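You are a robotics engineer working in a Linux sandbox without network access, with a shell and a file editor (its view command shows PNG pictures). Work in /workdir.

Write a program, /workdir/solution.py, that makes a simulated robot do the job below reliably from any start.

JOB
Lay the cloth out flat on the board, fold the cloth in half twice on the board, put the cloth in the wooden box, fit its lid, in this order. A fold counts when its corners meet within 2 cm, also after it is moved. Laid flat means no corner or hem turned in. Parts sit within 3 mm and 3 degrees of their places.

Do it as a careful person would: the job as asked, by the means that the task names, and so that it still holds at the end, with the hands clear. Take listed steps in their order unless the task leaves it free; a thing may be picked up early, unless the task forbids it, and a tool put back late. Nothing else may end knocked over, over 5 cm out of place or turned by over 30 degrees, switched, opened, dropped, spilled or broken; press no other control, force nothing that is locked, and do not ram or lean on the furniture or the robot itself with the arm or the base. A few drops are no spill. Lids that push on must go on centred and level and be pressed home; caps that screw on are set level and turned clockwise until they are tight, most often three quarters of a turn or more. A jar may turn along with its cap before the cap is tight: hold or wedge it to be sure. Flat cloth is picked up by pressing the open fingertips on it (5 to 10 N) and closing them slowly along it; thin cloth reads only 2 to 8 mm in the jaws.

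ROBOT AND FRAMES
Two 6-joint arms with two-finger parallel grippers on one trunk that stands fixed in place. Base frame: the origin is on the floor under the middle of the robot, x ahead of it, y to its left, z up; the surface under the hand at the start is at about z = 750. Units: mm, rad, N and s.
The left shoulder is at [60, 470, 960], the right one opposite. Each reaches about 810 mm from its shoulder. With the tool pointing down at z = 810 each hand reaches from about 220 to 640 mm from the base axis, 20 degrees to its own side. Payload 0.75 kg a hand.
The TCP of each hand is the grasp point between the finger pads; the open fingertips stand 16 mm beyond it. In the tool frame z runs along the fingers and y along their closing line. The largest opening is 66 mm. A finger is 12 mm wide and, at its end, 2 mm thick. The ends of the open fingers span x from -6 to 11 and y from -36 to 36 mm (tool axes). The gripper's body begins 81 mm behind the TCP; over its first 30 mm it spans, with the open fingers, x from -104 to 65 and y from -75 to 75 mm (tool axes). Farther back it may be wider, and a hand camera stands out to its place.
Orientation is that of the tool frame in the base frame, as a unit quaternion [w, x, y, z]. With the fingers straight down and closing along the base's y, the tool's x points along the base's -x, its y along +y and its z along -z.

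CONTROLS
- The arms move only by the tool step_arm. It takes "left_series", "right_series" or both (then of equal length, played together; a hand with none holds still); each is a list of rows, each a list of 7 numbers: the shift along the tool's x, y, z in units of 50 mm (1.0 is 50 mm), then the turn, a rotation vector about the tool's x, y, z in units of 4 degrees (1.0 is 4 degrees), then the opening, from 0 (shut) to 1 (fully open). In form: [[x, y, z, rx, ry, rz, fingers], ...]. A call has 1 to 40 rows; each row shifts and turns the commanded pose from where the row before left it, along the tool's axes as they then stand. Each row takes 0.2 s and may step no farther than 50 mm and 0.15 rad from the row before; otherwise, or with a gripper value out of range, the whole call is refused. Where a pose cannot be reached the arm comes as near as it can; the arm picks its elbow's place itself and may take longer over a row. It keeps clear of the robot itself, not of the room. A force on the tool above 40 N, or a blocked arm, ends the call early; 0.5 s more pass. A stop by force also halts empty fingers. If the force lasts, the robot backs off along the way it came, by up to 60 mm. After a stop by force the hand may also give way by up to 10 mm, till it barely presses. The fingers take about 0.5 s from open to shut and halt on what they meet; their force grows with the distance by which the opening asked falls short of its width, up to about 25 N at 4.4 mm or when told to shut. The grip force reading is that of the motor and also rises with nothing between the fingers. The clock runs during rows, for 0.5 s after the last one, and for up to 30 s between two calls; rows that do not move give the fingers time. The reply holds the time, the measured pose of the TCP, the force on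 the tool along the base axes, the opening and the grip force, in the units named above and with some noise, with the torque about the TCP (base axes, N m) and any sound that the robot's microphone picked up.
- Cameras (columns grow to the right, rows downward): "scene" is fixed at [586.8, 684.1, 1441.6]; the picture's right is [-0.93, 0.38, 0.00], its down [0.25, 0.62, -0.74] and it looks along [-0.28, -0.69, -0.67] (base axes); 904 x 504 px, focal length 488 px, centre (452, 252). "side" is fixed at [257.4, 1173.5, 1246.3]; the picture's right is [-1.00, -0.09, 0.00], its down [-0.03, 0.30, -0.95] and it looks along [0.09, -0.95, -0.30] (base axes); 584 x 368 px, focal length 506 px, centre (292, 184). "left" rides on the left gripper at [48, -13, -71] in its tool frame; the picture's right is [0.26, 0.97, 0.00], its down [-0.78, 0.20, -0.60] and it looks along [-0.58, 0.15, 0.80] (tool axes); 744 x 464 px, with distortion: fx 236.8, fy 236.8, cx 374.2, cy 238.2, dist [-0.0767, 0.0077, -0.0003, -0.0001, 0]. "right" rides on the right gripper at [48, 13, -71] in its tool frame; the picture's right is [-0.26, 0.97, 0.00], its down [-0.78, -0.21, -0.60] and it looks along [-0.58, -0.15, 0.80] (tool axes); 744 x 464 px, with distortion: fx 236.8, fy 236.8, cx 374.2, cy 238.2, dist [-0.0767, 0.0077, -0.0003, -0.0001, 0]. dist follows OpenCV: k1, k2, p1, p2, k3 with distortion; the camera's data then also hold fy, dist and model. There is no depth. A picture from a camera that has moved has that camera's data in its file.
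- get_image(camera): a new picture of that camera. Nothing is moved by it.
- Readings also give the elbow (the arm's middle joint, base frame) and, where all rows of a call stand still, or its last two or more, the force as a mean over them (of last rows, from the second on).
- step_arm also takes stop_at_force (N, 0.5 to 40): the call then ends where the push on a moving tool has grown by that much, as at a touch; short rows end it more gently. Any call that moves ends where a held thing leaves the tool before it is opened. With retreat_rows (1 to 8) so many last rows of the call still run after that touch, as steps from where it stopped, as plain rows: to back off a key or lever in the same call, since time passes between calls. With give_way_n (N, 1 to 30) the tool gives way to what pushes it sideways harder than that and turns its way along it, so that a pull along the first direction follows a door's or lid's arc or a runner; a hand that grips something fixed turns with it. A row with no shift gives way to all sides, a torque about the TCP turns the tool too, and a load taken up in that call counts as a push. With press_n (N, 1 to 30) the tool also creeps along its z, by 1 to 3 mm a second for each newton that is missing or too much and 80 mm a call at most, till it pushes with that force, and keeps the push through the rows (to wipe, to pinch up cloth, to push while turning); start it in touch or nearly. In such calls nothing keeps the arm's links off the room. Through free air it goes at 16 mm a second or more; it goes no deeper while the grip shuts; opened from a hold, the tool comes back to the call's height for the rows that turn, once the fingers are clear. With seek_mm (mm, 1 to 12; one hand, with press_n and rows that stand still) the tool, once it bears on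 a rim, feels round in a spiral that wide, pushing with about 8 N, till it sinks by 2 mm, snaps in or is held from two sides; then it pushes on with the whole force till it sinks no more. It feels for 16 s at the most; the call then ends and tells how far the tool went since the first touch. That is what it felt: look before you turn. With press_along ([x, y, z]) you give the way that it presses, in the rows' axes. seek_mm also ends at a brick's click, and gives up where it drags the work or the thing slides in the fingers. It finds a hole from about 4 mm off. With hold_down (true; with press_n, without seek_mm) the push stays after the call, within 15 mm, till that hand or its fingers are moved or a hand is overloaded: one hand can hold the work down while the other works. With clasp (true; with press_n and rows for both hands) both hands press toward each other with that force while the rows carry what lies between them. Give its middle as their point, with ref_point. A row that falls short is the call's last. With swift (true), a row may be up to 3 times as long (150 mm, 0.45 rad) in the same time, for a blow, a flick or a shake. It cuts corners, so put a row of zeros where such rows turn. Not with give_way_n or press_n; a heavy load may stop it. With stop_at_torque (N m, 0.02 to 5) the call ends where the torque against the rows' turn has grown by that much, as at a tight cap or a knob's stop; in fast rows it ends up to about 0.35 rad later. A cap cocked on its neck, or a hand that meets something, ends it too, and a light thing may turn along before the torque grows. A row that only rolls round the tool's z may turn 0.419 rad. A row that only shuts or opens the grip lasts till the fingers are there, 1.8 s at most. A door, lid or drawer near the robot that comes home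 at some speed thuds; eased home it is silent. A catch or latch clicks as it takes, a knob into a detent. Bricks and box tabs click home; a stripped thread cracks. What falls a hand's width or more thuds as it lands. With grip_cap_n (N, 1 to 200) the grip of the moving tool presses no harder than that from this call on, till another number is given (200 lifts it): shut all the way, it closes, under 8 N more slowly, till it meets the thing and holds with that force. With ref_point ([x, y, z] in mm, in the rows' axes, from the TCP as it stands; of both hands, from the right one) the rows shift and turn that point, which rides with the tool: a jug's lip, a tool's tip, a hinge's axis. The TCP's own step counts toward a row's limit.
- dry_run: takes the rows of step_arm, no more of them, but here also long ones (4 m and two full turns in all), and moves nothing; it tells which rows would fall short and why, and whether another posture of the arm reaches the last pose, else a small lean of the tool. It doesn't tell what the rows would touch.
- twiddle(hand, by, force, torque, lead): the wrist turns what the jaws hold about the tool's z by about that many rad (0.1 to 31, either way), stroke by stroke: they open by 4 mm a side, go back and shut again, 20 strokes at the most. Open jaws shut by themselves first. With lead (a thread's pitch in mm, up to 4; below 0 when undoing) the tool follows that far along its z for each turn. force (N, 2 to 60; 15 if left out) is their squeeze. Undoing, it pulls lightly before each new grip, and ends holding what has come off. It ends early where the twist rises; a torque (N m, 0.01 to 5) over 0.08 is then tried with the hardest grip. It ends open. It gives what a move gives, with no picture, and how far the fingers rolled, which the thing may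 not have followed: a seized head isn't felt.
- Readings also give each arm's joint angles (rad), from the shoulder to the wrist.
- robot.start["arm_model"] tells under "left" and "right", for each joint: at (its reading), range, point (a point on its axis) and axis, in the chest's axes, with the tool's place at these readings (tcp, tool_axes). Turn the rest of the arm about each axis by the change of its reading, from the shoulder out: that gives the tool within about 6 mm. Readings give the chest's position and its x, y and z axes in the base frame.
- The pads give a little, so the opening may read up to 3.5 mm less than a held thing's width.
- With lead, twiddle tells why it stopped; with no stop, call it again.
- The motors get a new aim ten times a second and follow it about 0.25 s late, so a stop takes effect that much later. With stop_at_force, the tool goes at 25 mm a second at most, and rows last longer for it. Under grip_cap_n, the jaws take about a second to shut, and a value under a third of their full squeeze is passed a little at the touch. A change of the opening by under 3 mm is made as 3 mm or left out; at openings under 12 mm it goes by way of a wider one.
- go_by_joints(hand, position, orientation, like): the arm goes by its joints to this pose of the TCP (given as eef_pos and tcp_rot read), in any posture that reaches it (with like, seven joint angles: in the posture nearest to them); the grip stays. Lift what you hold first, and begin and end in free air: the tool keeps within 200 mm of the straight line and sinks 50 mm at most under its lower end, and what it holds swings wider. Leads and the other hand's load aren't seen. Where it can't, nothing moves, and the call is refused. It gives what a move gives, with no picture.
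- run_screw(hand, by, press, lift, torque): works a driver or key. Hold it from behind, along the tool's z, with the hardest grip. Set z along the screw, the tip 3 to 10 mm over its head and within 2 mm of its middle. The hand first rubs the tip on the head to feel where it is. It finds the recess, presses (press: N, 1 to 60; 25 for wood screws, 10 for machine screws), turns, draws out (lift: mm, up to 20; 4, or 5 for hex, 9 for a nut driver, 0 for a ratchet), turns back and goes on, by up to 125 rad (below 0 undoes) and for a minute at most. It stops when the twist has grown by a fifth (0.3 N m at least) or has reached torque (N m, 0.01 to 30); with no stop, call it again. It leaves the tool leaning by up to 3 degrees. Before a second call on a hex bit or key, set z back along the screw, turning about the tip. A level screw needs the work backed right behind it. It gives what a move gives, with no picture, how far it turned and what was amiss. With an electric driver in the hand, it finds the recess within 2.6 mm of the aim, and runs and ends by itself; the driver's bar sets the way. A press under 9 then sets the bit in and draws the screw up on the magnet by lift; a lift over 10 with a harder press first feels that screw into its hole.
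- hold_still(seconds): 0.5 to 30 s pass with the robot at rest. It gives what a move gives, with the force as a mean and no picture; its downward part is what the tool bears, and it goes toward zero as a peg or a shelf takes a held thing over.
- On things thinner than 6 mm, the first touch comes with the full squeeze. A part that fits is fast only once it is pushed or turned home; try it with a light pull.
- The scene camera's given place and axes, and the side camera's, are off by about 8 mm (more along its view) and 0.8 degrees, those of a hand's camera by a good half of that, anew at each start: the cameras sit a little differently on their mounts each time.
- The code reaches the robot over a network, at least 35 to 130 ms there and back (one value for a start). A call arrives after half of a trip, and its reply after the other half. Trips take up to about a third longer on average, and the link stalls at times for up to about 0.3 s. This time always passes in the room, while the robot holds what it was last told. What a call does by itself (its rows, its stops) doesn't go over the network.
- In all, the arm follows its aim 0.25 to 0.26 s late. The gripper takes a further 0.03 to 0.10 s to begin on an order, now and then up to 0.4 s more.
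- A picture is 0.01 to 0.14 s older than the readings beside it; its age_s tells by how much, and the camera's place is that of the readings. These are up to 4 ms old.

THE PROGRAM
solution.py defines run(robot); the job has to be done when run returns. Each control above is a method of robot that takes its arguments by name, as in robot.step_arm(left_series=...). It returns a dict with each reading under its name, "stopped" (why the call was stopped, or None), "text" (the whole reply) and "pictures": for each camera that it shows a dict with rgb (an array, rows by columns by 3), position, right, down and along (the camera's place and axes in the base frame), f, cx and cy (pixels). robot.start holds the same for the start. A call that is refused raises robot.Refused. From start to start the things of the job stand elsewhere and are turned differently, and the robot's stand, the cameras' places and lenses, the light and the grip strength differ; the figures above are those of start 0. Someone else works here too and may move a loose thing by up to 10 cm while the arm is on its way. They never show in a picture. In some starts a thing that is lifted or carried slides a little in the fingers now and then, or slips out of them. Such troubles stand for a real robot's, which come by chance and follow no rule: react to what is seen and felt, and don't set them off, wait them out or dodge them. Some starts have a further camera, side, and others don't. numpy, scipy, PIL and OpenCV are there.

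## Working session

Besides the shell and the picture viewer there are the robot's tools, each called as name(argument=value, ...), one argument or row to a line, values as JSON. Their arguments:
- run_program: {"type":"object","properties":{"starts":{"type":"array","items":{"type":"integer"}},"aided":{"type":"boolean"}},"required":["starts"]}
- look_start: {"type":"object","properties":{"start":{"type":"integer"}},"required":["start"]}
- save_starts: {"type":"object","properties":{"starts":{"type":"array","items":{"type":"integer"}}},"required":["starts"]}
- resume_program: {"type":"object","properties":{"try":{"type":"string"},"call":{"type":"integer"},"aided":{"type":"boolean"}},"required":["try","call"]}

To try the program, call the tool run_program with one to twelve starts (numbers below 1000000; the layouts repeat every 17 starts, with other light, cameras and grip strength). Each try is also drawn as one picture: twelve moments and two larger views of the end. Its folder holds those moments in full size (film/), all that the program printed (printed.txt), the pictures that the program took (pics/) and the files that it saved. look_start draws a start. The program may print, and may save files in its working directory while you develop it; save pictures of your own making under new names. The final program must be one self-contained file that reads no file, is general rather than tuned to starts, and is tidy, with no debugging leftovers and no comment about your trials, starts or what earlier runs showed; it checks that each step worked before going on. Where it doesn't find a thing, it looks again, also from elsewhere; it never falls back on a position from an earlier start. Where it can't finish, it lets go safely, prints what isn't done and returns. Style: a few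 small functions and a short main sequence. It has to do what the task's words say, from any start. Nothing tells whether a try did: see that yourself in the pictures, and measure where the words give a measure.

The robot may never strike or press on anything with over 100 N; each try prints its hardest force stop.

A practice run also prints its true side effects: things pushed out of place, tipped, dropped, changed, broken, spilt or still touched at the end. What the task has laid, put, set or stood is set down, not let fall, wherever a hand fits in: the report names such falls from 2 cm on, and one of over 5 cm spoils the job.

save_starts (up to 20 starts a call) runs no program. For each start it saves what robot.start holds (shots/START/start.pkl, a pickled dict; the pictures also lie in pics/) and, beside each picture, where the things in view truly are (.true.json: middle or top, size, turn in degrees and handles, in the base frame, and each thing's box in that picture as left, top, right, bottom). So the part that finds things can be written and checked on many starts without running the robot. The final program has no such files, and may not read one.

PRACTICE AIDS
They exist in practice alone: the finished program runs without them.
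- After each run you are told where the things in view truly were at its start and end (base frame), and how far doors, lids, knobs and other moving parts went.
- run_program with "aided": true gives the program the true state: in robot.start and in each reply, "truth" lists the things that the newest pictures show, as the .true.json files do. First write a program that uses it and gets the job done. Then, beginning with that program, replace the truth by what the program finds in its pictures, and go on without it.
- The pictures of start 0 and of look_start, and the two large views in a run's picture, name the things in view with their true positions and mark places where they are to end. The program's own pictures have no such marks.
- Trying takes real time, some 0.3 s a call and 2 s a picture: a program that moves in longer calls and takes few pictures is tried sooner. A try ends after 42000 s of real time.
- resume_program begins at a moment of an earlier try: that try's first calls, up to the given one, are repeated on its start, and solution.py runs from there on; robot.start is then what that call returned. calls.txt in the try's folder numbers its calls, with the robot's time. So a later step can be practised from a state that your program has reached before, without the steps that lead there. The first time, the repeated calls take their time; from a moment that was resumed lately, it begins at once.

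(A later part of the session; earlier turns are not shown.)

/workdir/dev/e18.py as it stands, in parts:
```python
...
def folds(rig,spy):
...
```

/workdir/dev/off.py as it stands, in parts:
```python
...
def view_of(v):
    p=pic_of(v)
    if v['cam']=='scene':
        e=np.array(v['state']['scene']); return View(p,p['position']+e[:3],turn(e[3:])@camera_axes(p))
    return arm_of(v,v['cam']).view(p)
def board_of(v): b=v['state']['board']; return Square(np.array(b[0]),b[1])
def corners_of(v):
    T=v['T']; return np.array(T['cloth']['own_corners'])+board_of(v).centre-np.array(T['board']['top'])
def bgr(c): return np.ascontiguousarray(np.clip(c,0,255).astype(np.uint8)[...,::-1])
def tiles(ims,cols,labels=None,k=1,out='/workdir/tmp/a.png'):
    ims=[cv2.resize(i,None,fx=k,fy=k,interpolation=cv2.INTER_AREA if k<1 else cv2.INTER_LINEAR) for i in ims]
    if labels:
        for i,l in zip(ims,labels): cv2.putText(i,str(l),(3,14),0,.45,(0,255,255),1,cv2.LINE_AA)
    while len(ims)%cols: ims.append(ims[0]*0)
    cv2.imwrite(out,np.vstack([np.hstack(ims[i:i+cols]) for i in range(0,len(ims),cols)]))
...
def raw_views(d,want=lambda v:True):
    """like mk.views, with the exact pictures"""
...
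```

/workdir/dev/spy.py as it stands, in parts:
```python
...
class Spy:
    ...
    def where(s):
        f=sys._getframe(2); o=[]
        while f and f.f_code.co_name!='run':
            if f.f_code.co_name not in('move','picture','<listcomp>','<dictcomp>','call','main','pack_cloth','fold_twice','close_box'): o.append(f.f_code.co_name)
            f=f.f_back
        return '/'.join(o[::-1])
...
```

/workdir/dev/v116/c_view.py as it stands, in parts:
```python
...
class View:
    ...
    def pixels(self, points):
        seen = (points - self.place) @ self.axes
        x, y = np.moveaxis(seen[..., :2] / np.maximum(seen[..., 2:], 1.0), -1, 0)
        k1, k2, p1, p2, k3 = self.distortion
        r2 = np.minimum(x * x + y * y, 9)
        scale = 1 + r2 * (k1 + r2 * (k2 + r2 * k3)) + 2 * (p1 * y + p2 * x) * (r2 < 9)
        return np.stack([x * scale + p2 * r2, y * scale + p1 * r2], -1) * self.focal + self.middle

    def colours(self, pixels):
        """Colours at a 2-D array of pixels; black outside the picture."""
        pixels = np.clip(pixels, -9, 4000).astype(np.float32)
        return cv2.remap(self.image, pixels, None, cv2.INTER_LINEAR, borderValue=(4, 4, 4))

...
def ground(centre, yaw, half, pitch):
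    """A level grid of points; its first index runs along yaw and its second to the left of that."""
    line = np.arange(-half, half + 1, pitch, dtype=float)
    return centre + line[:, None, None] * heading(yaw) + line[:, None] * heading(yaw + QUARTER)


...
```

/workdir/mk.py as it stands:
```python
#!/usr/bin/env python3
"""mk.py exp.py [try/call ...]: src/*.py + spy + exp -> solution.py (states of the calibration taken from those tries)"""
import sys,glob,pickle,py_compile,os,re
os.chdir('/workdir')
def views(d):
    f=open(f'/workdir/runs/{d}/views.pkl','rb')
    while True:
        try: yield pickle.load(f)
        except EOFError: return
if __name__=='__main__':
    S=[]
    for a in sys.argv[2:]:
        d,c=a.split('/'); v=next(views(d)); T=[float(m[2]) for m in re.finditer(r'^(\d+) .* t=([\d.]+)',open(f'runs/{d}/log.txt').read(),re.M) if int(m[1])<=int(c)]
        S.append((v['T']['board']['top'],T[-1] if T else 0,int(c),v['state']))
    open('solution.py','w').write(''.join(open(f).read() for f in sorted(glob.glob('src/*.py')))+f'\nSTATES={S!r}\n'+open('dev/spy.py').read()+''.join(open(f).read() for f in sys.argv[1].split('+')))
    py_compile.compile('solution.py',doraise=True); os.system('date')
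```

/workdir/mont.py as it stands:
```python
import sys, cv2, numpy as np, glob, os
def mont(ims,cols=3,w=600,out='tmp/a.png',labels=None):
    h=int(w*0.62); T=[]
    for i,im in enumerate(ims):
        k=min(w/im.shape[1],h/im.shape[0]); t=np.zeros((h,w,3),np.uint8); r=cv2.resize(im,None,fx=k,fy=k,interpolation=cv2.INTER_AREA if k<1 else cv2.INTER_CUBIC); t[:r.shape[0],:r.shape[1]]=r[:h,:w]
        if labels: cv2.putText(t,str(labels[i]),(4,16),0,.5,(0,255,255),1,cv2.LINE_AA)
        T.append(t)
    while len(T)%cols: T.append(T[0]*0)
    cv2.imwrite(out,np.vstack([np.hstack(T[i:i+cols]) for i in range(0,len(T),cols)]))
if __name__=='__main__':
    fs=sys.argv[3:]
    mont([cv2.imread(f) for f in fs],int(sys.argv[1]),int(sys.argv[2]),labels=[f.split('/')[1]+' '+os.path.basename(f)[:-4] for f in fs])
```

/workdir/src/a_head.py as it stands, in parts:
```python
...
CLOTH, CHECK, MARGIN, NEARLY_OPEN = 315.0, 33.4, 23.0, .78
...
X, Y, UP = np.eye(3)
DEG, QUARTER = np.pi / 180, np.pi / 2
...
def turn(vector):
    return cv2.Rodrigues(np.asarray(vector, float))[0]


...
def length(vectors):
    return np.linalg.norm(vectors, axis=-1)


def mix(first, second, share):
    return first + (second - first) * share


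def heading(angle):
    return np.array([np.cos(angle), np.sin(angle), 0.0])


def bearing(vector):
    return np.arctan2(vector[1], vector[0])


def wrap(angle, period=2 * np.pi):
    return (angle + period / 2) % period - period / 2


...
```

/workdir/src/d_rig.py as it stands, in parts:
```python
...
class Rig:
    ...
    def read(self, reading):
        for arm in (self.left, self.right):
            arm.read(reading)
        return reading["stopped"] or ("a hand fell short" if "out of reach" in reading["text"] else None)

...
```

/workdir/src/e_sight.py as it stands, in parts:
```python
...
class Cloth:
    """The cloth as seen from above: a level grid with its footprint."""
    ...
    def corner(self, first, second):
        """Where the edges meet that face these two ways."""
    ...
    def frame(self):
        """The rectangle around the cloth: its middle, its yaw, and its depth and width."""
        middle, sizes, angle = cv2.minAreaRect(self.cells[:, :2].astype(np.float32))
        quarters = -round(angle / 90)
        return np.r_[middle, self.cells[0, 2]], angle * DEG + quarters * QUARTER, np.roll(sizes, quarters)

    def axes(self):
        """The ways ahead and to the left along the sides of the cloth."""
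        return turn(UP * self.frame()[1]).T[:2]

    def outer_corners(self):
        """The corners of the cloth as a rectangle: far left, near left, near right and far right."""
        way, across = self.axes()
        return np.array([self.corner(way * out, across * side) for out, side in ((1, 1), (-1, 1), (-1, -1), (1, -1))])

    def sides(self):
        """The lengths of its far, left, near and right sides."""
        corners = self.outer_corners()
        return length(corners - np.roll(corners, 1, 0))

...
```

View /workdir/tmp/a.png

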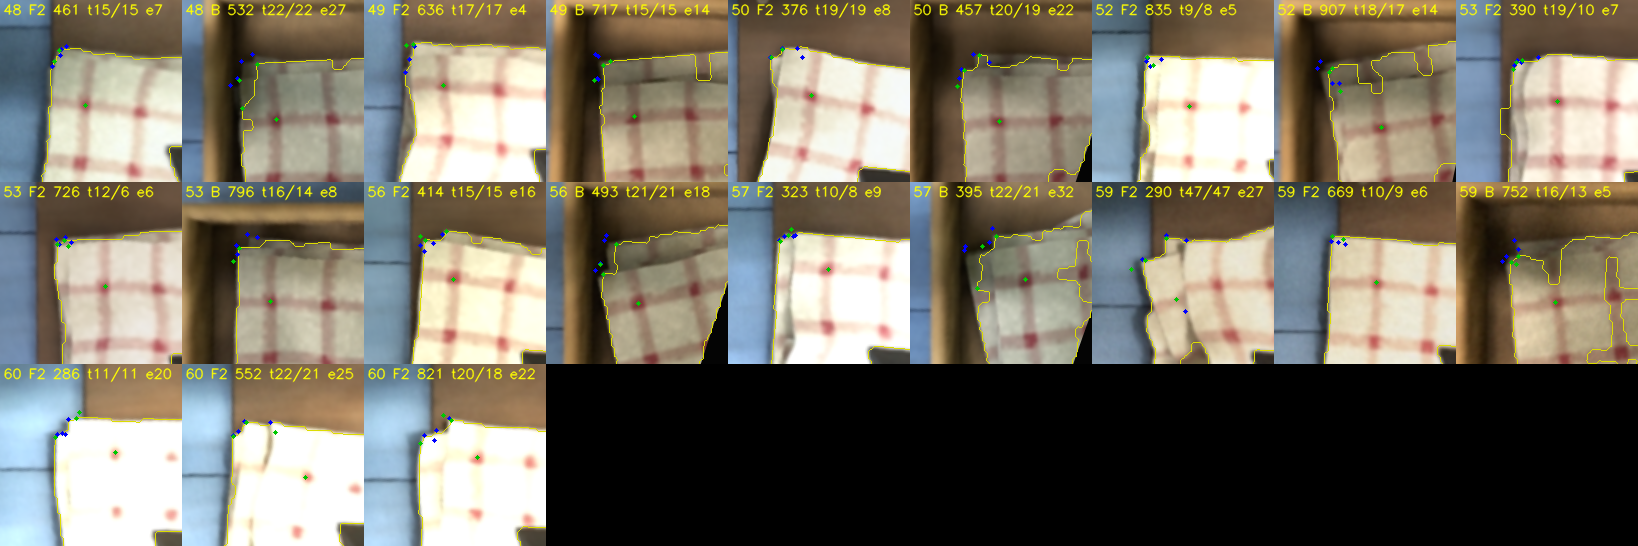

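```bash
cd /workdir && cat > tmp/o0.py <<'E'
"""collect settle views (3 each) of runs"""
exec(open('/workdir/dev/off.py').read())
out=[]
for r in ('113','116','118'):
  for d in sorted(glob.glob(f'runs/{r}_start*')):
    V=list(raw_views(d[5:],lambda v:v['where'].endswith(('settle/look_down/look'))))
    out+=[V[i:i+3] for i in range(0,len(V),3)]
pickle.dump(out,open('tmp/box3.pkl','wb')); print(len(out))
E
python tmp/o0.py; cat > tmp/o1.py <<'E'
exec(open('/workdir/dev/off.py').read())
ims=[];L=[]
for S in pickle.load(open('tmp/box3.pkl','rb'))[-9:]:
    v=S[0]; c=corners_of(v); cen=c.mean(0)-[15,15,0]; cen[2]=c[:,2].min()+2
    for v in S:
        view=view_of(v); pts=ground(cen,np.pi,54,.6); col=view.colours(view.pixels(pts)); im=bgr(255*(col/255)**.7)
        for q in c:
            q2=view.place+(q-view.place)*(cen[2]-view.place[2])/(q[2]-view.place[2]); u=(((q2-cen)@turn(UP*np.pi))[:2]+54)/.6
            cv2.circle(im,(int(u[1]),int(u[0])),1,(255,0,0),-1)
        ims.append(im); L.append(f"{v['d'][-2:]} {(view.place-cen).astype(int)}")
tiles(ims,9,L,1.0)
E
python tmp/o1.py
```

```text
16
```

View /workdir/tmp/a.png

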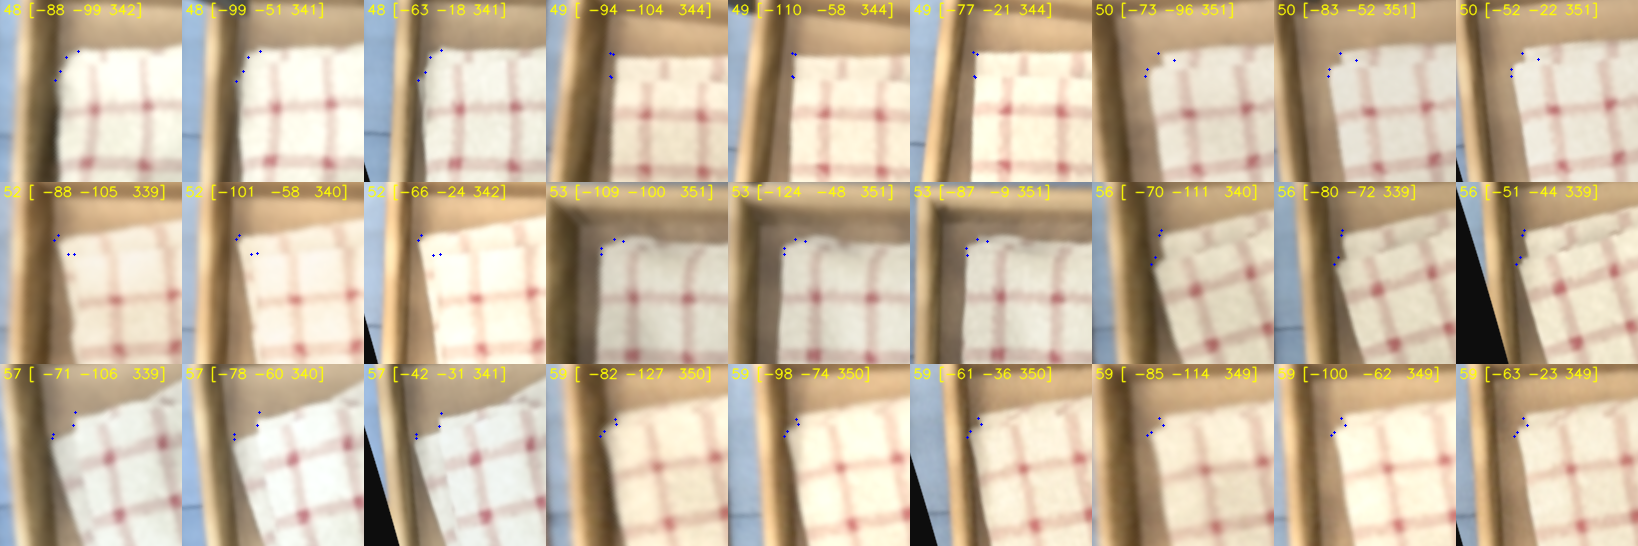

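```bash
cd /workdir && cat > tmp/o2.py <<'E'
"""collect folded states: views + truth"""
exec(open('/workdir/dev/off.py').read())
out=[]
for r in ('110','113','116','118'):
  for d in sorted(glob.glob(f'runs/{r}_start*')):
    V=list(raw_views(d[5:],lambda v:v['where'].endswith(('survey/look','check_fold/look','close_ups/look','settle/look_down/look'))))
    i=0; last=None
    while i<len(V):
        v=V[i]; w=v['where']; n=3 if 'settle' in w else 2 if 'survey' in w else 1
        S=V[i:i+n]; i+=n
        if n==1:
            if last: last['close'].append(v)
            continue
        last=None
        if any(k in w for k in('spread','first_fold','unfold','turn_strip')) or len(S)<n: continue
        C=Cloth([view_of(s) for s in S],np.array(v['T']['cloth']['centre']),board_of(v),200 if n==3 else 300)
        if C.share<.15: continue
        sz=C.frame()[2]; kind='B' if n==3 else 'F2' if C.share<.38 else 'F1' if sz[1]>sz[0] else 'TU'
        if out and out[-1]['d']==d and out[-1]['kind']==kind and abs(out[-1]['c']-corners_of(v)).max()<1.5: last=out[-1]; continue
        last=dict(d=d,kind=kind,S=S,close=[],c=corners_of(v),n=v['n']); out.append(last)
pickle.dump(out,open('tmp/folds.pkl','wb'))
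from collections import Counter; print(Counter((o['kind'],len(o['close'])) for o in out))
E
time python tmp/o2.py
```

```text
Counter({('TU', 0): 37, ('F1', 2): 31, ('F2', 1): 20, ('F1', 0): 16, ('F2', 0): 14, ('B', 0): 8, ('B', 1): 8})
real	1m46.393s
user	1m34.172s
sys	0m4.194s
```

```bash
cd /workdir && cat > tmp/o3.py <<'E'
exec(open('/workdir/dev/off.py').read())
def corner_pts(view, board, place, first, second):
    cloth = Cloth([view], place, board, 100)
    outer = cloth.corner(first, second)
    near = cloth.cells[length(cloth.cells - outer) < 45]
    corners = [near[(near @ mix(first, second, share)).argmax()] for share in (.27, .73)]
    colours = view.colours(view.pixels(cloth.points))
    inner = ndimage.binary_erosion(cloth.mask, iterations=3)
    cells, red = cloth.points[inner] - outer, np.log(colours[..., 0] / colours[..., 1])[inner]
    weight = np.exp(-(length(cells + (first + second) * W0) / W1) ** 2)
    red = weight * (red - np.average(red, weights=weight))
    top = outer.copy(); sh=[]
    for way in (first, second):
        ways = np.array([heading(bearing(way) + off * DEG) for off in range(-20, 21)])
        waves = red @ np.exp(2j * np.pi * cells @ ways.T / CHECK)
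        line = np.angle(waves[abs(waves).argmax()]) * CHECK / (2 * np.pi)
        sh.append(wrap(line + MARGIN + 6, CHECK) - 6)
        top += way * sh[-1]
    return np.array([*corners, top]), outer, sh
W0,W1=40,30
f=lambda P:max([length(a-b) for a,b in combinations(P,2)] or [0])
R=[]
for o in pickle.load(open('tmp/folds.pkl','rb')):
    if o['kind']=='TU': continue
    v=o['S'][0]; B=board_of(v); views=[view_of(s) for s in o['S']]
    C=Cloth(views,np.array(v['T']['cloth']['centre']),B,200 if o['kind']=='B' else 300); a,b=C.axes()
    for side,k in ((1,0),(-1,3))[:1+(o['kind']=='F1')]:
        place=C.outer_corners()[k]; near=o['c'][length(o['c']-place)<110]
        cl=[view_of(s) for s in o['close'] if o['kind']!='F1' or (s['cam']=='left')==(side>0)]
        E=[]
        for view in views+cl:
            try: E.append(corner_pts(view,B,place,a,b*side))
            except Exception as e: E.append(None)
        R.append(dict(d=o['d'][5:],n=o['n'],kind=o['kind'],side=side,near=near,E=E,a=a,b=b*side,sides=C.sides(),place=place))
pickle.dump(R,open('tmp/o3.pkl','wb'))
E
time python tmp/o3.py; cat > tmp/o4.py <<'E'
exec(open('/workdir/dev/off.py').read())
f=lambda P:max([length(a-b) for a,b in combinations(P,2)] or [0])
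for r in sorted(pickle.load(open('tmp/o3.pkl','rb')),key=lambda r:(r['kind'],f(r['near']))):
    if r['kind'] in sys.argv[1]:
        print(r['kind'],r['d'].replace('_start','/'),r['side'],'t%d/%d'%(f(r['near']),f(r['near'][:,:2])),*['%d[%d|%d,%d]'%(f(e[0]),f(e[0][:2]),*e[2]) if e else '-' for e in r['E']],(r['sides']-np.where(r['sides']>240,315,157.5)).astype(int))
E
python tmp/o4.py BF2
```

```text
B 116/47 1 t12/10 6[0|-1,-7] 7[0|0,-8] 7[2|-1,-8] [ 4 -1 -1  1]
B 118/49 1 t15/15 13[5|-12,1] 11[0|-11,0] 11[0|-12,0] 13[4|-11,0] [-1  2  2  2]
B 116/34 1 t15/14 15[4|-15,-5] 14[2|-16,-6] 15[2|-16,-7] [  1   2   0 -16]
B 118/53 1 t16/14 18[12|-13,3] 17[11|-13,1] 14[7|-13,0] 8[0|-11,2] [-1  1  0 -1]
B 118/59 1 t16/13 13[12|-13,-4] 14[11|-13,-4] 15[12|-13,-3] 8[5|-11,-4] [4 1 4 2]
B 118/59 1 t16/13 12[11|-14,-3] 13[11|-13,-2] 14[11|-14,-2] [3 1 4 1]
B 116/39 1 t17/15 9[7|-10,-6] 9[0|-11,-7] 10[10|-11,-7] [8 3 0 7]
B 116/34 1 t17/15 14[0|-14,-6] 14[2|-14,-8] 15[0|-14,-8] [4 1 0 1]
B 116/39 1 t17/16 8[2|-9,-8] 8[5|-9,-8] 8[2|-10,-8] [9 3 0 8]
B 118/52 1 t18/17 15[0|-18,-5] 16[2|-18,-6] 16[2|-19,-6] 16[2|-18,-6] [ 3  2 -1  6]
B 118/50 1 t20/19 18[17|-15,0] 19[12|-15,1] 20[12|-16,1] 22[12|-14,2] [-2  0 -3  0]
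B 116/45 1 t21/15 15[2|2,-14] 17[2|2,-16] 18[2|1,-17] [ 6 -1  2  2]
B 118/56 1 t21/21 22[18|-14,3] 18[16|-14,2] 20[18|-14,2] 21[18|-14,3] [  2   2   0 -15]
B 118/57 1 t22/21 27[27|-3,-13] 24[24|-2,-14] 24[24|-2,-15] 32[32|0,-15] [-10   0  -8   1]
B 118/48 1 t22/22 19[15|-13,3] 11[0|-14,1] 21[21|-13,0] 27[27|-12,2] [ -3 -23   1  -5]
B 116/46 1 t39/39 34[26|-22,3] 32[25|-22,1] 31[26|-20,2] [ 6 15  3  2]
F2 113/31 1 t7/6 8[2|2,-6] 5[2|2,-6] [ 3  0 -2  0]
F2 116/34 1 t7/5 11[11|-5,-4] 10[8|-5,3] 4[4|-4,-2] [ 4 -1  2 -2]
F2 113/32 1 t8/8 15[10|3,-8] 6[5|3,-6] [ 1  3 -5  2]
F2 118/52 1 t9/8 5[0|-5,-3] 11[11|-5,-7] 6[0|-7,-4] [2 2 0 3]
F2 118/59 1 t10/9 5[0|-3,-5] 6[5|-1,-6] 5[0|-3,-5] [ 4  2 -3  2]
F2 118/57 1 t10/8 9[5|0,-7] 5[0|3,0] 9[5|1,-5] [-1 -3 -3  2]
F2 118/60 1 t11/11 17[16|1,-13] 20[19|2,-12] 19[16|3,-13] [ 8  2 -1  1]
F2 116/47 1 t11/11 16[14|2,-11] 14[14|3,-3] 15[15|2,-9] [4 1 2 0]
F2 110/5 1 t12/10 14[7|-3,-14] 10[0|-4,-11] [ 2  0 -4 -1]
F2 118/53 1 t12/6 6[0|-5,-8] 3[0|-4,-7] 4[4|-4,-6] [1 1 0 0]
F2 113/19 1 t14/8 7[5|-6,-7] 7[2|-6,-5] [-3  1 -2  0]
F2 118/48 1 t15/15 10[5|-8,0] 11[7|-8,0] 9[0|-8,0] [-1 -2 -4 -7]
F2 116/39 1 t15/13 9[4|-1,-9] 4[0|0,-4] 7[0|1,-8] [-1 -1  2  0]
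F2 118/56 1 t15/15 14[13|-3,4] 3[0|-3,2] 15[13|-4,4] [ 4  2 -1  0]
F2 110/3 1 t16/14 8[5|-5,-7] 2[2|-3,-3] [4 4 0 4]
F2 118/49 1 t17/17 3[0|-2,5] 7[0|-3,-3] 5[0|-1,5] [-5 -3 -2 -6]
F2 110/7 1 t17/15 14[14|-9,-2] 39[39|-8,-20] [4 4 2 4]
F2 116/45 1 t18/10 22[15|2,-15] 7[2|3,-5] 15[7|3,-11] [0 1 2 0]
F2 116/36 1 t18/15 22[2|-1,-22] 15[11|-1,-15] 19[0|-2,-16] [9 1 5 1]
F2 118/50 1 t19/19 12[12|-3,4] 44[44|-1,-3] 8[8|-4,3] [ 0 -4  0  0]
F2 118/53 1 t19/10 7[4|-3,-4] 3[2|-3,-3] 4[4|-4,-4] [ 0 -1  2  1]
F2 118/60 1 t20/18 18[18|3,-15] 23[23|3,-10] 22[22|4,-12] [-3  4 -7  4]
F2 118/60 1 t22/21 17[10|3,7] 43[4|-13,8] 13[11|-2,8] [ -6   5 -21   5]
F2 116/46 1 t24/23 36[36|1,-14] 11[0|4,6] 25[25|0,-9] [-2 -5  2  5]
F2 116/40 1 t26/26 24[24|-7,-17] 34[0|-7,-20] 16[0|-3,-15] [ 8 -3  0 -1]
F2 113/23 1 t27/27 9[8|-12,-3] 19[18|-11,-3] [9 2 0 3]
F2 113/29 1 t27/27 26[26|-18,-11] 42[0|9,-10] [  1 -12  -3   0]
F2 113/18 1 t28/26 12[2|1,-13] 12[6|1,-7] [11  1  4  2]
F2 113/27 1 t30/30 25[25|-2,-16] 18[18|0,-1] [0 0 3 2]
F2 110/9 1 t31/30 4[2|-5,3] 20[13|-6,9] [8 2 2 0]
F2 110/14 1 t41/41 10[2|-15,3] 44[44|-18,-16] [5 4 4 2]
F2 118/59 1 t47/47 18[18|-9,-9] 29[22|-19,4] 18[18|-7,-12] [ -8 -12  -2   0]
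F2 110/2 1 t48/48 25[25|-11,-16] 36[36|-7,0] [-3 -3  0 -7]
F2 110/6 1 t52/51 17[2|-19,1] 21[5|-19,7] [19  0  9 -9]
real	0m16.533s
user	0m25.847s
sys	0m0.427s
```

```bash
cd /workdir && python tmp/o4.py F1 | sed 's/^F1 //' | awk '{print}' | cut -c1-110
```

```text
116/34 1 t3/2 4[0|-5,-2] 60[0|-7,-21] 4[2|-3,-3] [ 1 -1 -2 -8]
116/39 1 t3/2 6[0|-5,2] 47[0|-5,-4] 7[2|-5,2] [ 1 -1 -1 -8]
118/57 1 t3/2 6[2|-4,0] 24[21|-4,5] 6[2|-3,1] [0 1 0 0]
118/53 1 t3/3 4[4|-3,-4] 5[0|-2,-6] 2[0|-3,-3] [0 0 1 0]
118/48 1 t3/3 11[7|1,-4] 14[14|1,-6] 8[4|1,-4] [ 0  0  3 -1]
113/19 1 t3/2 9[4|1,-5] 8[8|0,-7] [  0  -4  -7 -11]
110/3 1 t3/2 13[8|1,-9] 52[0|3,-22] [ 2  0  0 -6]
116/47 1 t3/3 7[2|-4,2] 53[7|-18,-6] 4[0|-5,0] [ 3 -1  1 -5]
116/34 -1 t4/3 8[4|-6,-3] 10[4|-6,3] 7[0|-6,2] [ 1 -1 -2 -8]
116/42 1 t4/2 4[0|2,0] 60[7|-19,-4] 6[0|3,1] [ 1 -3  3 -3]
116/45 1 t4/3 8[0|6,4] 18[18|6,6] 8[0|7,4] [ 0 -4 -3 -3]
118/52 -1 t4/4 12[12|3,-1] 6[0|3,0] 7[0|4,0] [ 8  0 -1 -9]
118/52 -1 t4/4 11[4|-5,0] 5[2|-3,0] 5[0|-2,1] [ 0  2  0 -3]
118/60 -1 t4/2 10[4|1,1] 8[5|1,1] 8[4|3,2] [-2 -3  0 -9]
113/29 -1 t4/3 5[2|-6,0] 7[0|-7,3] [ 0 -2  0  0]
110/5 1 t4/4 12[7|5,-5] 13[0|4,-11] [ 4 -1  0 -3]
113/32 1 t5/4 9[4|3,-1] 41[2|1,-8] [ 5 -3  0 -4]
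118/57 -1 t5/4 8[8|-3,-6] 9[8|-2,-9] 7[2|-1,-7] [0 1 0 0]
118/49 -1 t5/4 6[2|-6,-5] 2[0|-4,-5] 2[2|-3,-6] [ 3 -3 -1 -4]
118/52 1 t5/5 2[2|-5,-2] 52[2|-3,-15] 3[0|-3,-2] [ 0  2  0 -3]
118/60 -1 t5/1 6[2|0,-7] 7[4|4,-5] 4[0|5,-4] [ 1  1  0 -1]
118/48 -1 t5/5 11[8|2,2] 6[2|3,0] 7[2|4,0] [ 0  0  3 -1]
118/50 1 t5/5 1[0|-2,0] 7[0|-2,3] 4[2|-1,-4] [ 1 -1  5 -5]
118/49 1 t5/5 9[0|-10,1] 12[5|-11,-2] 8[0|-9,1] [ 3 -3 -1 -4]
118/54 -1 t5/5 11[5|1,2] 8[4|2,3] 8[7|2,3] [-1 -3  3 -3]
113/32 -1 t5/5 11[11|-2,-5] 7[7|-2,-2] [ 5 -3  0 -4]
110/9 1 t5/5 6[0|-6,3] 66[2|-16,-18] [ 1  0 -4  3]
116/40 1 t5/5 5[4|-4,-5] 49[0|-3,-10] 5[0|-4,-5] [ 2 -6  1  3]
118/59 1 t6/5 6[2|-2,-7] 52[5|-21,-3] 6[0|-1,-6] [ 0  1  9 -5]
118/59 1 t6/6 3[0|-1,-4] 26[5|8,3] 4[0|-1,-4] [  1  -7   1 -15]
118/60 1 t6/5 10[8|2,0] 44[5|-11,0] 11[8|3,2] [ 1  1  0 -1]
116/45 -1 t6/6 8[7|0,-11] 8[2|0,-5] 6[0|0,-7] [ 0 -4 -3 -3]
118/56 -1 t6/6 6[4|0,-8] 14[11|0,-15] 12[0|0,-14] [  5  -1   0 -11]
110/5 -1 t7/7 7[5|3,0] 8[4|4,0] [ 4 -1  0 -3]
113/25 1 t7/7 12[2|-6,1] 49[4|-3,-13] [ 1 -2 -3 -2]
118/58 -1 t7/4 14[7|-5,-8] 11[11|-5,-2] 11[11|-5,-2] [-1 -2 -2 -1]
110/3 -1 t7/4 10[8|4,0] 12[4|4,9] [ 2  0  0 -6]
118/53 1 t7/3 4[4|0,-4] 18[15|0,1] 4[4|0,-5] [-3  0  1 -1]
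113/31 1 t7/3 7[0|3,4] 45[0|3,-13] [1 0 2 0]
116/39 -1 t7/5 4[2|-5,-4] 1[0|-3,-3] 3[0|-3,-4] [ 1 -1 -1 -8]
113/18 1 t8/8 5[0|-2,-4] 14[0|-4,0] [  0 -11  -7  -1]
118/58 1 t8/5 3[2|0,-1] 4[2|-1,0] 4[4|-2,-3] [-1 -2 -2 -1]
116/36 -1 t8/8 10[7|2,-1] 3[2|1,1] 3[0|3,0] [ 1 -2  3 -2]
118/50 -1 t8/8 17[17|-5,-1] 4[0|-4,0] 4[0|-2,0] [ 1 -1  5 -5]
118/59 -1 t8/7 6[2|2,0] 3[0|2,-1] 3[0|2,-2] [ 0  1  9 -5]
118/60 1 t9/8 5[0|3,-6] 54[7|-13,-15] 5[0|3,-6] [-2 -3  0 -9]
113/19 -1 t9/9 7[7|0,-3] 25[25|1,-1] [  0  -4  -7 -11]
113/25 -1 t9/7 10[10|-6,-5] 6[5|-7,-9] [ 1 -2 -3 -2]
113/29 1 t9/2 5[5|-4,-7] 29[5|5,2] [ 0 -2  0  0]
118/57 -1 t9/7 1[0|2,5] 22[18|2,7] 21[14|4,8] [-2  0 -2  0]
110/14 1 t9/9 4[2|-3,-6] 4[4|-3,-2] [ 6  2  5 -2]
118/50 1 t9/6 22[8|-1,-22] 18[18|-2,-2] 16[16|-1,-4] [ 7 -1  2 -6]
118/54 1 t9/8 14[10|4,-11] 33[33|5,-6] 14[11|3,-11] [-1 -3  3 -3]
118/60 -1 t9/8 4[2|-8,-2] 7[7|-6,-1] 8[8|-5,-1] [  0  -5  -2 -13]
118/53 -1 t10/10 20[20|-9,-1] 9[0|-8,2] 11[0|-7,3] [-3  0  1 -1]
118/60 1 t10/10 2[0|-4,-3] 42[7|-5,-3] 11[11|-4,-2] [  0  -5  -2 -13]
113/23 1 t10/3 9[8|1,-4] 40[5|0,-9] [ 3  2 -3 -2]
118/50 -1 t10/5 6[6|-5,-2] 4[0|-6,-4] 3[2|-4,-5] [ 7 -1  2 -6]
110/6 1 t10/10 3[0|-3,-2] 10[10|-4,-7] [10  1  4 -7]
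118/56 1 t10/10 12[10|-10,4] 16[14|-12,-2] 12[0|-12,2] [  5  -1   0 -11]
113/31 -1 t11/1 9[2|2,-8] 5[2|3,-5] [1 0 2 0]
116/46 1 t11/4 1[0|-2,-4] 5[2|-5,-7] 3[2|0,-6] [1 0 4 0]
118/48 -1 t12/12 21[21|-3,-12] 18[18|-4,-10] 18[17|-2,-9] [ 3 -1 -1  2]
116/36 1 t12/11 16[16|-2,-5] 51[2|2,-16] 4[0|-2,-6] [ 1 -2  3 -2]
118/48 1 t12/3 24[24|-5,2] 11[11|-6,4] 21[21|-5,3] [ 3 -1 -1  2]
110/7 -1 t12/9 3[0|2,-3] 17[17|3,-3] [ 1 -2 -4  0]
118/54 -1 t12/12 3[2|-2,4] 7[4|-3,4] 4[0|-4,4] [ 6  0 -8 -5]
118/51 -1 t13/13 25[18|-8,9] 17[17|-8,4] 14[14|-8,4] [7 1 0 0]
116/47 -1 t14/7 8[5|-3,-6] 9[8|-1,-10] 7[5|0,-8] [ 3 -1  1 -5]
118/48 -1 t14/13 20[20|-2,-9] 11[4|-1,-9] 9[2|0,-9] [1 1 4 1]
113/23 -1 t14/14 20[14|6,-3] 11[0|7,-1] [ 3  2 -3 -2]
118/57 1 t14/14 21[19|3,-12] 12[11|4,-7] 19[14|3,-11] [-2  0 -2  0]
118/53 -1 t15/4 4[2|-4,0] 9[6|-4,3] 9[7|-3,2] [0 0 1 0]
116/42 -1 t15/10 10[10|-3,-8] 4[0|-2,-6] 4[0|-2,-6] [ 1 -3  3 -3]
118/54 1 t16/13 18[18|-3,-5] 30[0|8,3] 17[17|-4,-6] [ 6  0 -8 -5]
118/48 1 t17/11 7[7|-5,-3] 28[27|-8,6] 6[6|-5,-4] [1 1 4 1]
118/52 1 t18/16 23[18|5,-13] 51[0|6,-21] 25[18|7,-13] [ 8  0 -1 -9]
110/7 1 t18/14 6[2|-6,-3] 18[0|-8,-9] [ 1 -2 -4  0]
118/58 1 t18/18 8[4|1,4] 47[5|7,-13] 7[0|2,4] [ -2   0  -6 -11]
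116/46 -1 t20/19 27[27|-3,-13] 22[22|-5,-17] 22[22|-1,-14] [1 0 4 0]
113/18 -1 t20/18 1[0|0,1] 18[18|-6,-1] [  0 -11  -7  -1]
118/58 -1 t21/6 15[0|3,-7] 12[0|2,-2] 39[39|4,-2] [ -2   0  -6 -11]
110/2 1 t22/22 11[0|9,0] 38[31|9,-6] [  3   2   2 -17]
110/14 -1 t23/22 29[29|0,-4] 21[21|3,-11] [ 6  2  5 -2]
116/40 -1 t23/23 32[32|-3,-1] 26[26|-3,-8] 23[23|0,-6] [ 2 -6  1  3]
118/51 1 t24/18 22[21|4,-16] 16[11|4,-15] 21[0|5,-15] [7 1 0 0]
113/27 1 t24/24 25[25|-2,-19] 18[0|-2,-18] [12  1  0 -2]
110/9 -1 t24/21 7[0|-3,-6] 4[4|-2,-4] [ 1  0 -4  3]
110/6 -1 t25/22 42[39|8,9] 28[28|4,-13] [10  1  4 -7]
113/27 -1 t26/24 30[30|-21,0] 29[22|-18,6] [12  1  0 -2]
110/2 -1 t31/30 22[2|6,-19] 10[0|6,-10] [  3   2   2 -17]
110/11 1 t33/33 3[0|0,1] 37[0|-1,-3] [  1  15   1 -17]
118/59 -1 t48/48 5[2|-16,-2] 12[0|-8,-13] 11[0|-8,-11] [  1  -7   1 -15]
110/11 -1 t55/55 4[2|0,-7] 13[2|2,-15] [  1  15   1 -17]
```

```bash
cd /workdir && cat py | head -30; ./py 118 | cut -c1-1500
```

```text
#!/bin/bash
cd /workdir; ./pz "$@" | sed -E 's/!the_fingers_did_not_catch_the_cloth/!nc/g; s/ !going_on_from_the_pose_as_read:_it_found//g; s/\| Traceback most recent call last: //; s/!a_hand_lost_its_hold/!lost/g; s/\| held ([-0-9]+ [-0-9]+) \[[^|!]*/h \1 /g; s/\| lower \[[^]]*\] ?//g; s/!a_hand_does_not_reach_the_place_that_it_/!reach/g; s/!the_corners_of_the_fold_do_not_meet/!MEET/g; s/!the_(left|right)_hand_/!\1_/g; s/OFF \[([0-9]+ ){5}([0-9]+)\]/OFF \2/g; s/\| in box [0-9.]+ ([0-9]+) \[[^]]*\]/box \1/g; s/ ([A-Za-z]{2}) ([0-9]+)/ \1\2/g'
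48: SH ST HE99 SL98 SL99 G1.7 L12 L0 G1.7 h 28 -2 h 27 -31 
   #146 chk [2 -0 5 -2] gap [8 30] OFF [3 5] !MEET UN HE !a_hand_fell_short HE HE HE ST HE80 PU82 PU84 PU89 PU90 PU95 PU96 SL98 SL97 G2 L16 L-2 G1.7 h 31 -2 h 23 -31 
   #395 chk [0 1 5 3] gap [5 15] OFF [14 17] TU50 
   #417 chk [-1 8 -0 -1] gap [] OFF [16 16] L-2 G2.6 h 39 -24 
   #461 chk [-1 -2 -5 -7] gap [9] OFF 15 L5 G5.3 G4 box 95 OFF 22 
   #532 chk [-6 -21 1 -5] gap [39] OFF 22 !MEET UN SH SH HE ST ST80 PU84 PU85 PU86 SC SL82 SL86 SL83 cr81 PU89 cl78 PU91 PU92 PU94 PU95 SL97 TU96 PU98 SC SL97 SL98 SL99 cl89 PU96 PU96 SL97 PU100 SL99 G1.7 L14 L-2 G2 h 23 -2 h 33 -33 
   #1000 chk [3 -2 -2 3] gap [20 18] OFF [12 12] !MEET !SystemError t=2055
49: SH SH ST ST HE82 SL83 PU86 PU89 SL88 cr79 PU86 SL75 TU78 SL79 PU85 PU86 SL87 cr72 PU82 SL80 cl76 PU85 SL86 TU75 SL60 SL69 PU83 PU87 PU88 SC SL84 SL89 SL94 PU96 PU97 SL97 G1.8 L-11 L-11 L-11 L-9 L-3 G1.9 h 24 -6 h 25 -33 
   #563 chk [4 -3 -1 -4] gap [6 1] OFF [5 5] TU49 
   #585 chk [-1 -2 1 -10] gap [] OFF [4 4] L-7 L-5 G2.7 h 35 -22 
   #636 chk [-8 -5 -2 -7] gap [4] OFF 17 L-11 L-7 L-1 G4.5 G4.3 box 89 OFF 15 
   #717 chk [-2 3 2 2] gap [29] OFF 15 !MEET !SystemError t=1408
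50: SH ST ST SH ST ST HE93 PU94 PU96 PU97 SL94 cr86 PU95 SL93 PU96 SL97 PU98 G1.8 L8 L3 G1.8 h 21 -7 h 38 -28 
   #303 chk [3 -1 6 -5] gap [3 13] OFF [5 8] TU49 
   #325 chk [-2 -2 -4 -7] gap [] OFF [5 9] L-34 L6 G2.4 h 34 -29 
   #376 chk [-0 -4 -1 -1] gap [8] OFF 19 L-20 L-6 L0 G4.5 G4.5 box 85 OFF 20 
   #457 chk [-3 0 -3 -1] gap [25] OFF 20 !MEET UN HE ST ST ST SH HE ST96 SL93 PU95 PU97 SC SL94 SL97 SL97 cl89 PU96 PU97 TU97 SC SL92 SL93 SL93 cl81 PU94 PU95 SL96 PU97 SL94 PU94 PU96 G1.8 L30 L8 L-1 G1.8 h 18 -9 h 36 -31 
   #910 chk [8 -2 2 -7] gap [34 7] OFF [9 10] !MEET !SystemError t=1816
51: SH SH ST ST ST ST82 PU83 PU87 PU90 SC SL92 SL94 cl85 PU98 TU92 PU99 PU100 SL99 SL98 G2 L24 L-5 G1.6 h 24 -6 h 25 -37 
   #334 chk [7 1 1 0] gap [28 14] OFF [13 24] !MEET UN HE HE HE HE ST SH !lost SH ST ST ST ST ST SH ST ST ST ST !SystemError t=1437
52: SH SH ST ST HE92 PU92 PU91 SL91 cr80 PU89 cl74 PU87 PU90 SL88 TU81 PU89 PU90 SC SL89 SL89 PU89 PU89 TU76 PU86 PU94 PU92 SL88 cl78 PU92 PU94 SL91 TU82 PU95 PU95 PU95 SL95 PU95 G2 L0 G2 h 13 -3 h 31 -21 
   #523 chk [8 0 0 -9] gap [23 30] OFF [4 18] !MEET UN HE HE HE HE HE SH !nc HE HE90 PU97 SL96 G2 L4 L-1 G2 h 15 -8 h 26 -27 
   #765 chk [-1 3 1 -3] gap [4 5] OFF [4 5] TU50 
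   #787 chk [0 4 -5 -3] gap [] OFF [3 3] L8 L-6 L-5 G2.7 h 23 -33 
   #835 chk [2 3 1 3] gap [6] OFF 9 L-5 G4.7 G4.3 box 100 OFF 18 
   #907 chk [3 2 -0 6] gap [14] OFF 18 | lid at [-0.4 -0.3 0.5] 40.9 | lid at [-0.5 -0 -1.9] 38.5 t=1843
53: SH ST ST ST ST ST68 PU80 PU80 PU85 PU86 SC SL89 SL92 SL93 cr85 PU96 PU97 SL96 PU98 SL96 PU97 G1.9 L3 G1.9 h 22 -2 h 35 -25 
   #321 chk [0 -1 2 0] gap [3 13] OFF [3 15] TU48 
   #343 chk [-3 1 -3 -5] gap [] OFF [2 15] L10 L-4 G2.7 h 27 -25 
   #390 chk [0 -1 4 2] gap [21] OFF 19 !MEET UN SH ST ST ST ST SH ST89 SL97 PU97 SL97 cr90 PU97 SL98 G1.9 L9 L7 L3 L4 L3 G2 h 32 -12 h 35 -38 
   #661 chk [-3 -1 1 -1] gap [6 11] OFF [7 10] TU49 
   #683 chk [-2 1 -3 -5] gap [] OFF [5 11] L4 G2.7 h 21 -31 
   #726 chk [1 2 2 -0] gap [10] OFF 12 L8 G4.6 G3.6 box 93 OFF 16 
   #796 chk [-1 2 0 -1] gap [8] OFF 16 | lid at [-0.3 -0 -0.6] 39.2 | lid at [-1.6 2.9 0.2] 40 t=1758
54: SH ST ST90 PU93 PU94 PU93 PU95 PU95 PU !a_hand_fell_short 95 SL94 TU95 SL93 PU94 PU96 PU97 PU98 SL98 SL97 G2 L-35 L-3 G1.7 h 21 -4 h 20 -30 
   #300 chk [-1 -3 1 -2] gap [16 10] OFF [5 9] !MEET UN HE HE87 SL88 PU90 PU90 PU91 SC SL89 SL89 SL91 SL89 cr77 PU87 SL86 TU88 SL90 PU92 PU92 PU92 SL92 cr78 PU95 PU96 SL98 SL99 SL98 G0 G2.5 G2.5 !right_missed_its_corner UN86 PU97 SL98 SL97 G2.2 L-33 L-8 L-3 G2 h 26 -3 h 34 -17 
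   #752 chk [6 0 -9 -5] gap [17 3] OFF [12 16] !MEET !SystemError t=1414
56: SH !nc HE HE HE HE89 PU97 SL97 PU99 SL98 G1.8 L16 L0 G0.5 L15 L1 G0 L9 L2 G2.1 h 26 -18 h -7 -35 !right_holds_its_corner_badly UN97 SL98 SL97 SL98 PU100 G1.8 L13 L2 G1.8 h 17 -6 h 28 -32 
   #341 chk [5 -1 -1 -11] gap [12 11] OFF [6 10] TU49 
   #363 chk [-3 5 2 -2] gap [] OFF [9 12] L-23 L-2 G2.6 h 31 -17 
   #414 chk [5 2 -1 0] gap [16] OFF 15 L-14 L-4 G4.4 G4.4 box 95 OFF 21 
   #493 chk [2 3 -0 -16] gap [24] OFF 21 !MEET UN SH ST ST ST ST SH ST HE !SystemError t=1421
57: SH ST ST HE95 SL95 PU94 PU94 PU96 PU97 SL100 SL97 PU97 G1.9 L10 L3 L3 G1.9 h 25 -2 h 22 -35 
   #255 chk [-1 1 -1 -1] gap [8 13] OFF [3 5] TU50 
   #277 chk [2 -1 -5 -6] gap [] OFF [4 6] L1 G2.6 h 32 -29 
   #323 chk [1 -4 -3 1] gap [10] OFF 10 L1 G4.6 G4.3 box 98 OFF 22 
   #395 chk [-15 0 -9 1] gap [47] OFF 22 !MEET UN SH ST HE HE HE HE HE SH !nc ST HE82 PU84 PU85 SC SL80 SL94 SL91 cl82 PU87 PU90 PU90 PU92 SL94 TU97 SL98 SL95 PU96 G1.9 L14 L3 G1.9 h 26 -2 h 24 -31 
   #822 chk [-3 0 -2 -0] gap [18 19] OFF [9 14] !MEET !SystemError t=1709
58: SH ST ST ST ST SH ST HE HE HE96 SC SL93 SL97 SL96 cr86 PU97 cl83 PU96 PU96 TU96 PU98 PU99 SC SL96 SL97 SL98 cr83 PU95 SL97 cl85 PU95 SL97 SL98 G1.9 L21 L-3 G1.9 h 21 -4 h 38 -34 
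   #491 chk [-2 -3 -3 -2] gap [4 18] OFF [7 8] !MEET UN HE HE HE94 PU94 PU95 SL96 cr81 PU97 SL97 SL96 PU98 G1.9 L8 L2 G1.9 h 18 -2 h 24 -25 
   #696 chk [-3 -1 -6 -10] gap [8 40] OFF [18 21] !MEET UN HE !SystemError t=1418
59: SH ST HE HE HE97 SL95 cr86 PU100 SL99 SL99 G2 L14 L0 G2 h 28 -8 h 15 -2 
   #218 chk [-1 -8 -1 -16] gap [6 10] OFF [6 48] TU46 
   #240 chk [-11 6 -3 -4] gap [] OFF [4 47] L13 L-2 G2.5 h 46 -28 
   #290 chk [-8 -13 -2 1] gap [18] OFF 47 !MEET UN SH ST HE HE79 PU82 PU88 PU89 SC SL87 SL74 SL69 SL61 HE90 PU90 PU90 TU91 PU93 TU94 PU98 SL99 SL98 PU100 G1.8 L28 L-3 G2 h 22 -14 h 36 -47 
   #602 chk [-1 1 9 -5] gap [5 4] OFF [6 8] TU49 
   #624 chk [-1 2 -2 -3] gap [] OFF [6 7] L10 L-2 G2.7 h 26 -17 
   #669 chk [7 1 -3 5] gap [5] OFF 10 L8 G4.3 G3.8 box 101 OFF 16 box 89 OFF 16 
   #752 chk [4 2 4 2] gap [4] OFF 16 | lid at [-0.3 -0.2 -1.2] 40.7 | lid at [1.7 -3.2 -0.9] 41 t=1557
60: SH ST HE92 PU91 SL92 cr86 PU94 PU96 SL96 PU97 SL95 PU96 G2 L-2 G2 h 17 -4 h 26 -13 
   #218 chk [3 2 -1 -2] gap [12 7] OFF [5 6] TU50 
   #241 chk [-1 4 -2 -3] gap [] OFF [4 5] L-1 G2.7 h 22 -19 
   #286 chk [8 3 1 1] gap [18] OFF 11 !MEET UN SH SH SH SH HE HE HE HE99 SL98 G1.7 L6 L3 G2 h 10 -4 h 29 -17 
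   #484 chk [-3 -3 -1 -9] gap [6 8] OFF [4 9] TU47 
   #506 chk [-7 5 -8 -2] gap [] OFF [3 5] L8 L-1 G2.7 h 25 -28 
   #552 chk [-8 5 -22 6] gap [26] OFF 22 !MEET UN SH ST HE89 PU97 PU99 SL99 cr90 PU95 PU99 SL100 SL99 G2 L9 L0 G2 h 17 -6 h 33 -31 
   #754 chk [-1 -5 -3 -13] gap [12 8] OFF [9 10] TU47 
   #777 chk [-10 7 -4 2] gap [] OFF [8 12] L4 G2.7 h 25 -19 
   #821 chk [-2 5 -5 7] gap [19] OFF 20 !MEET !SystemError t=1717
```

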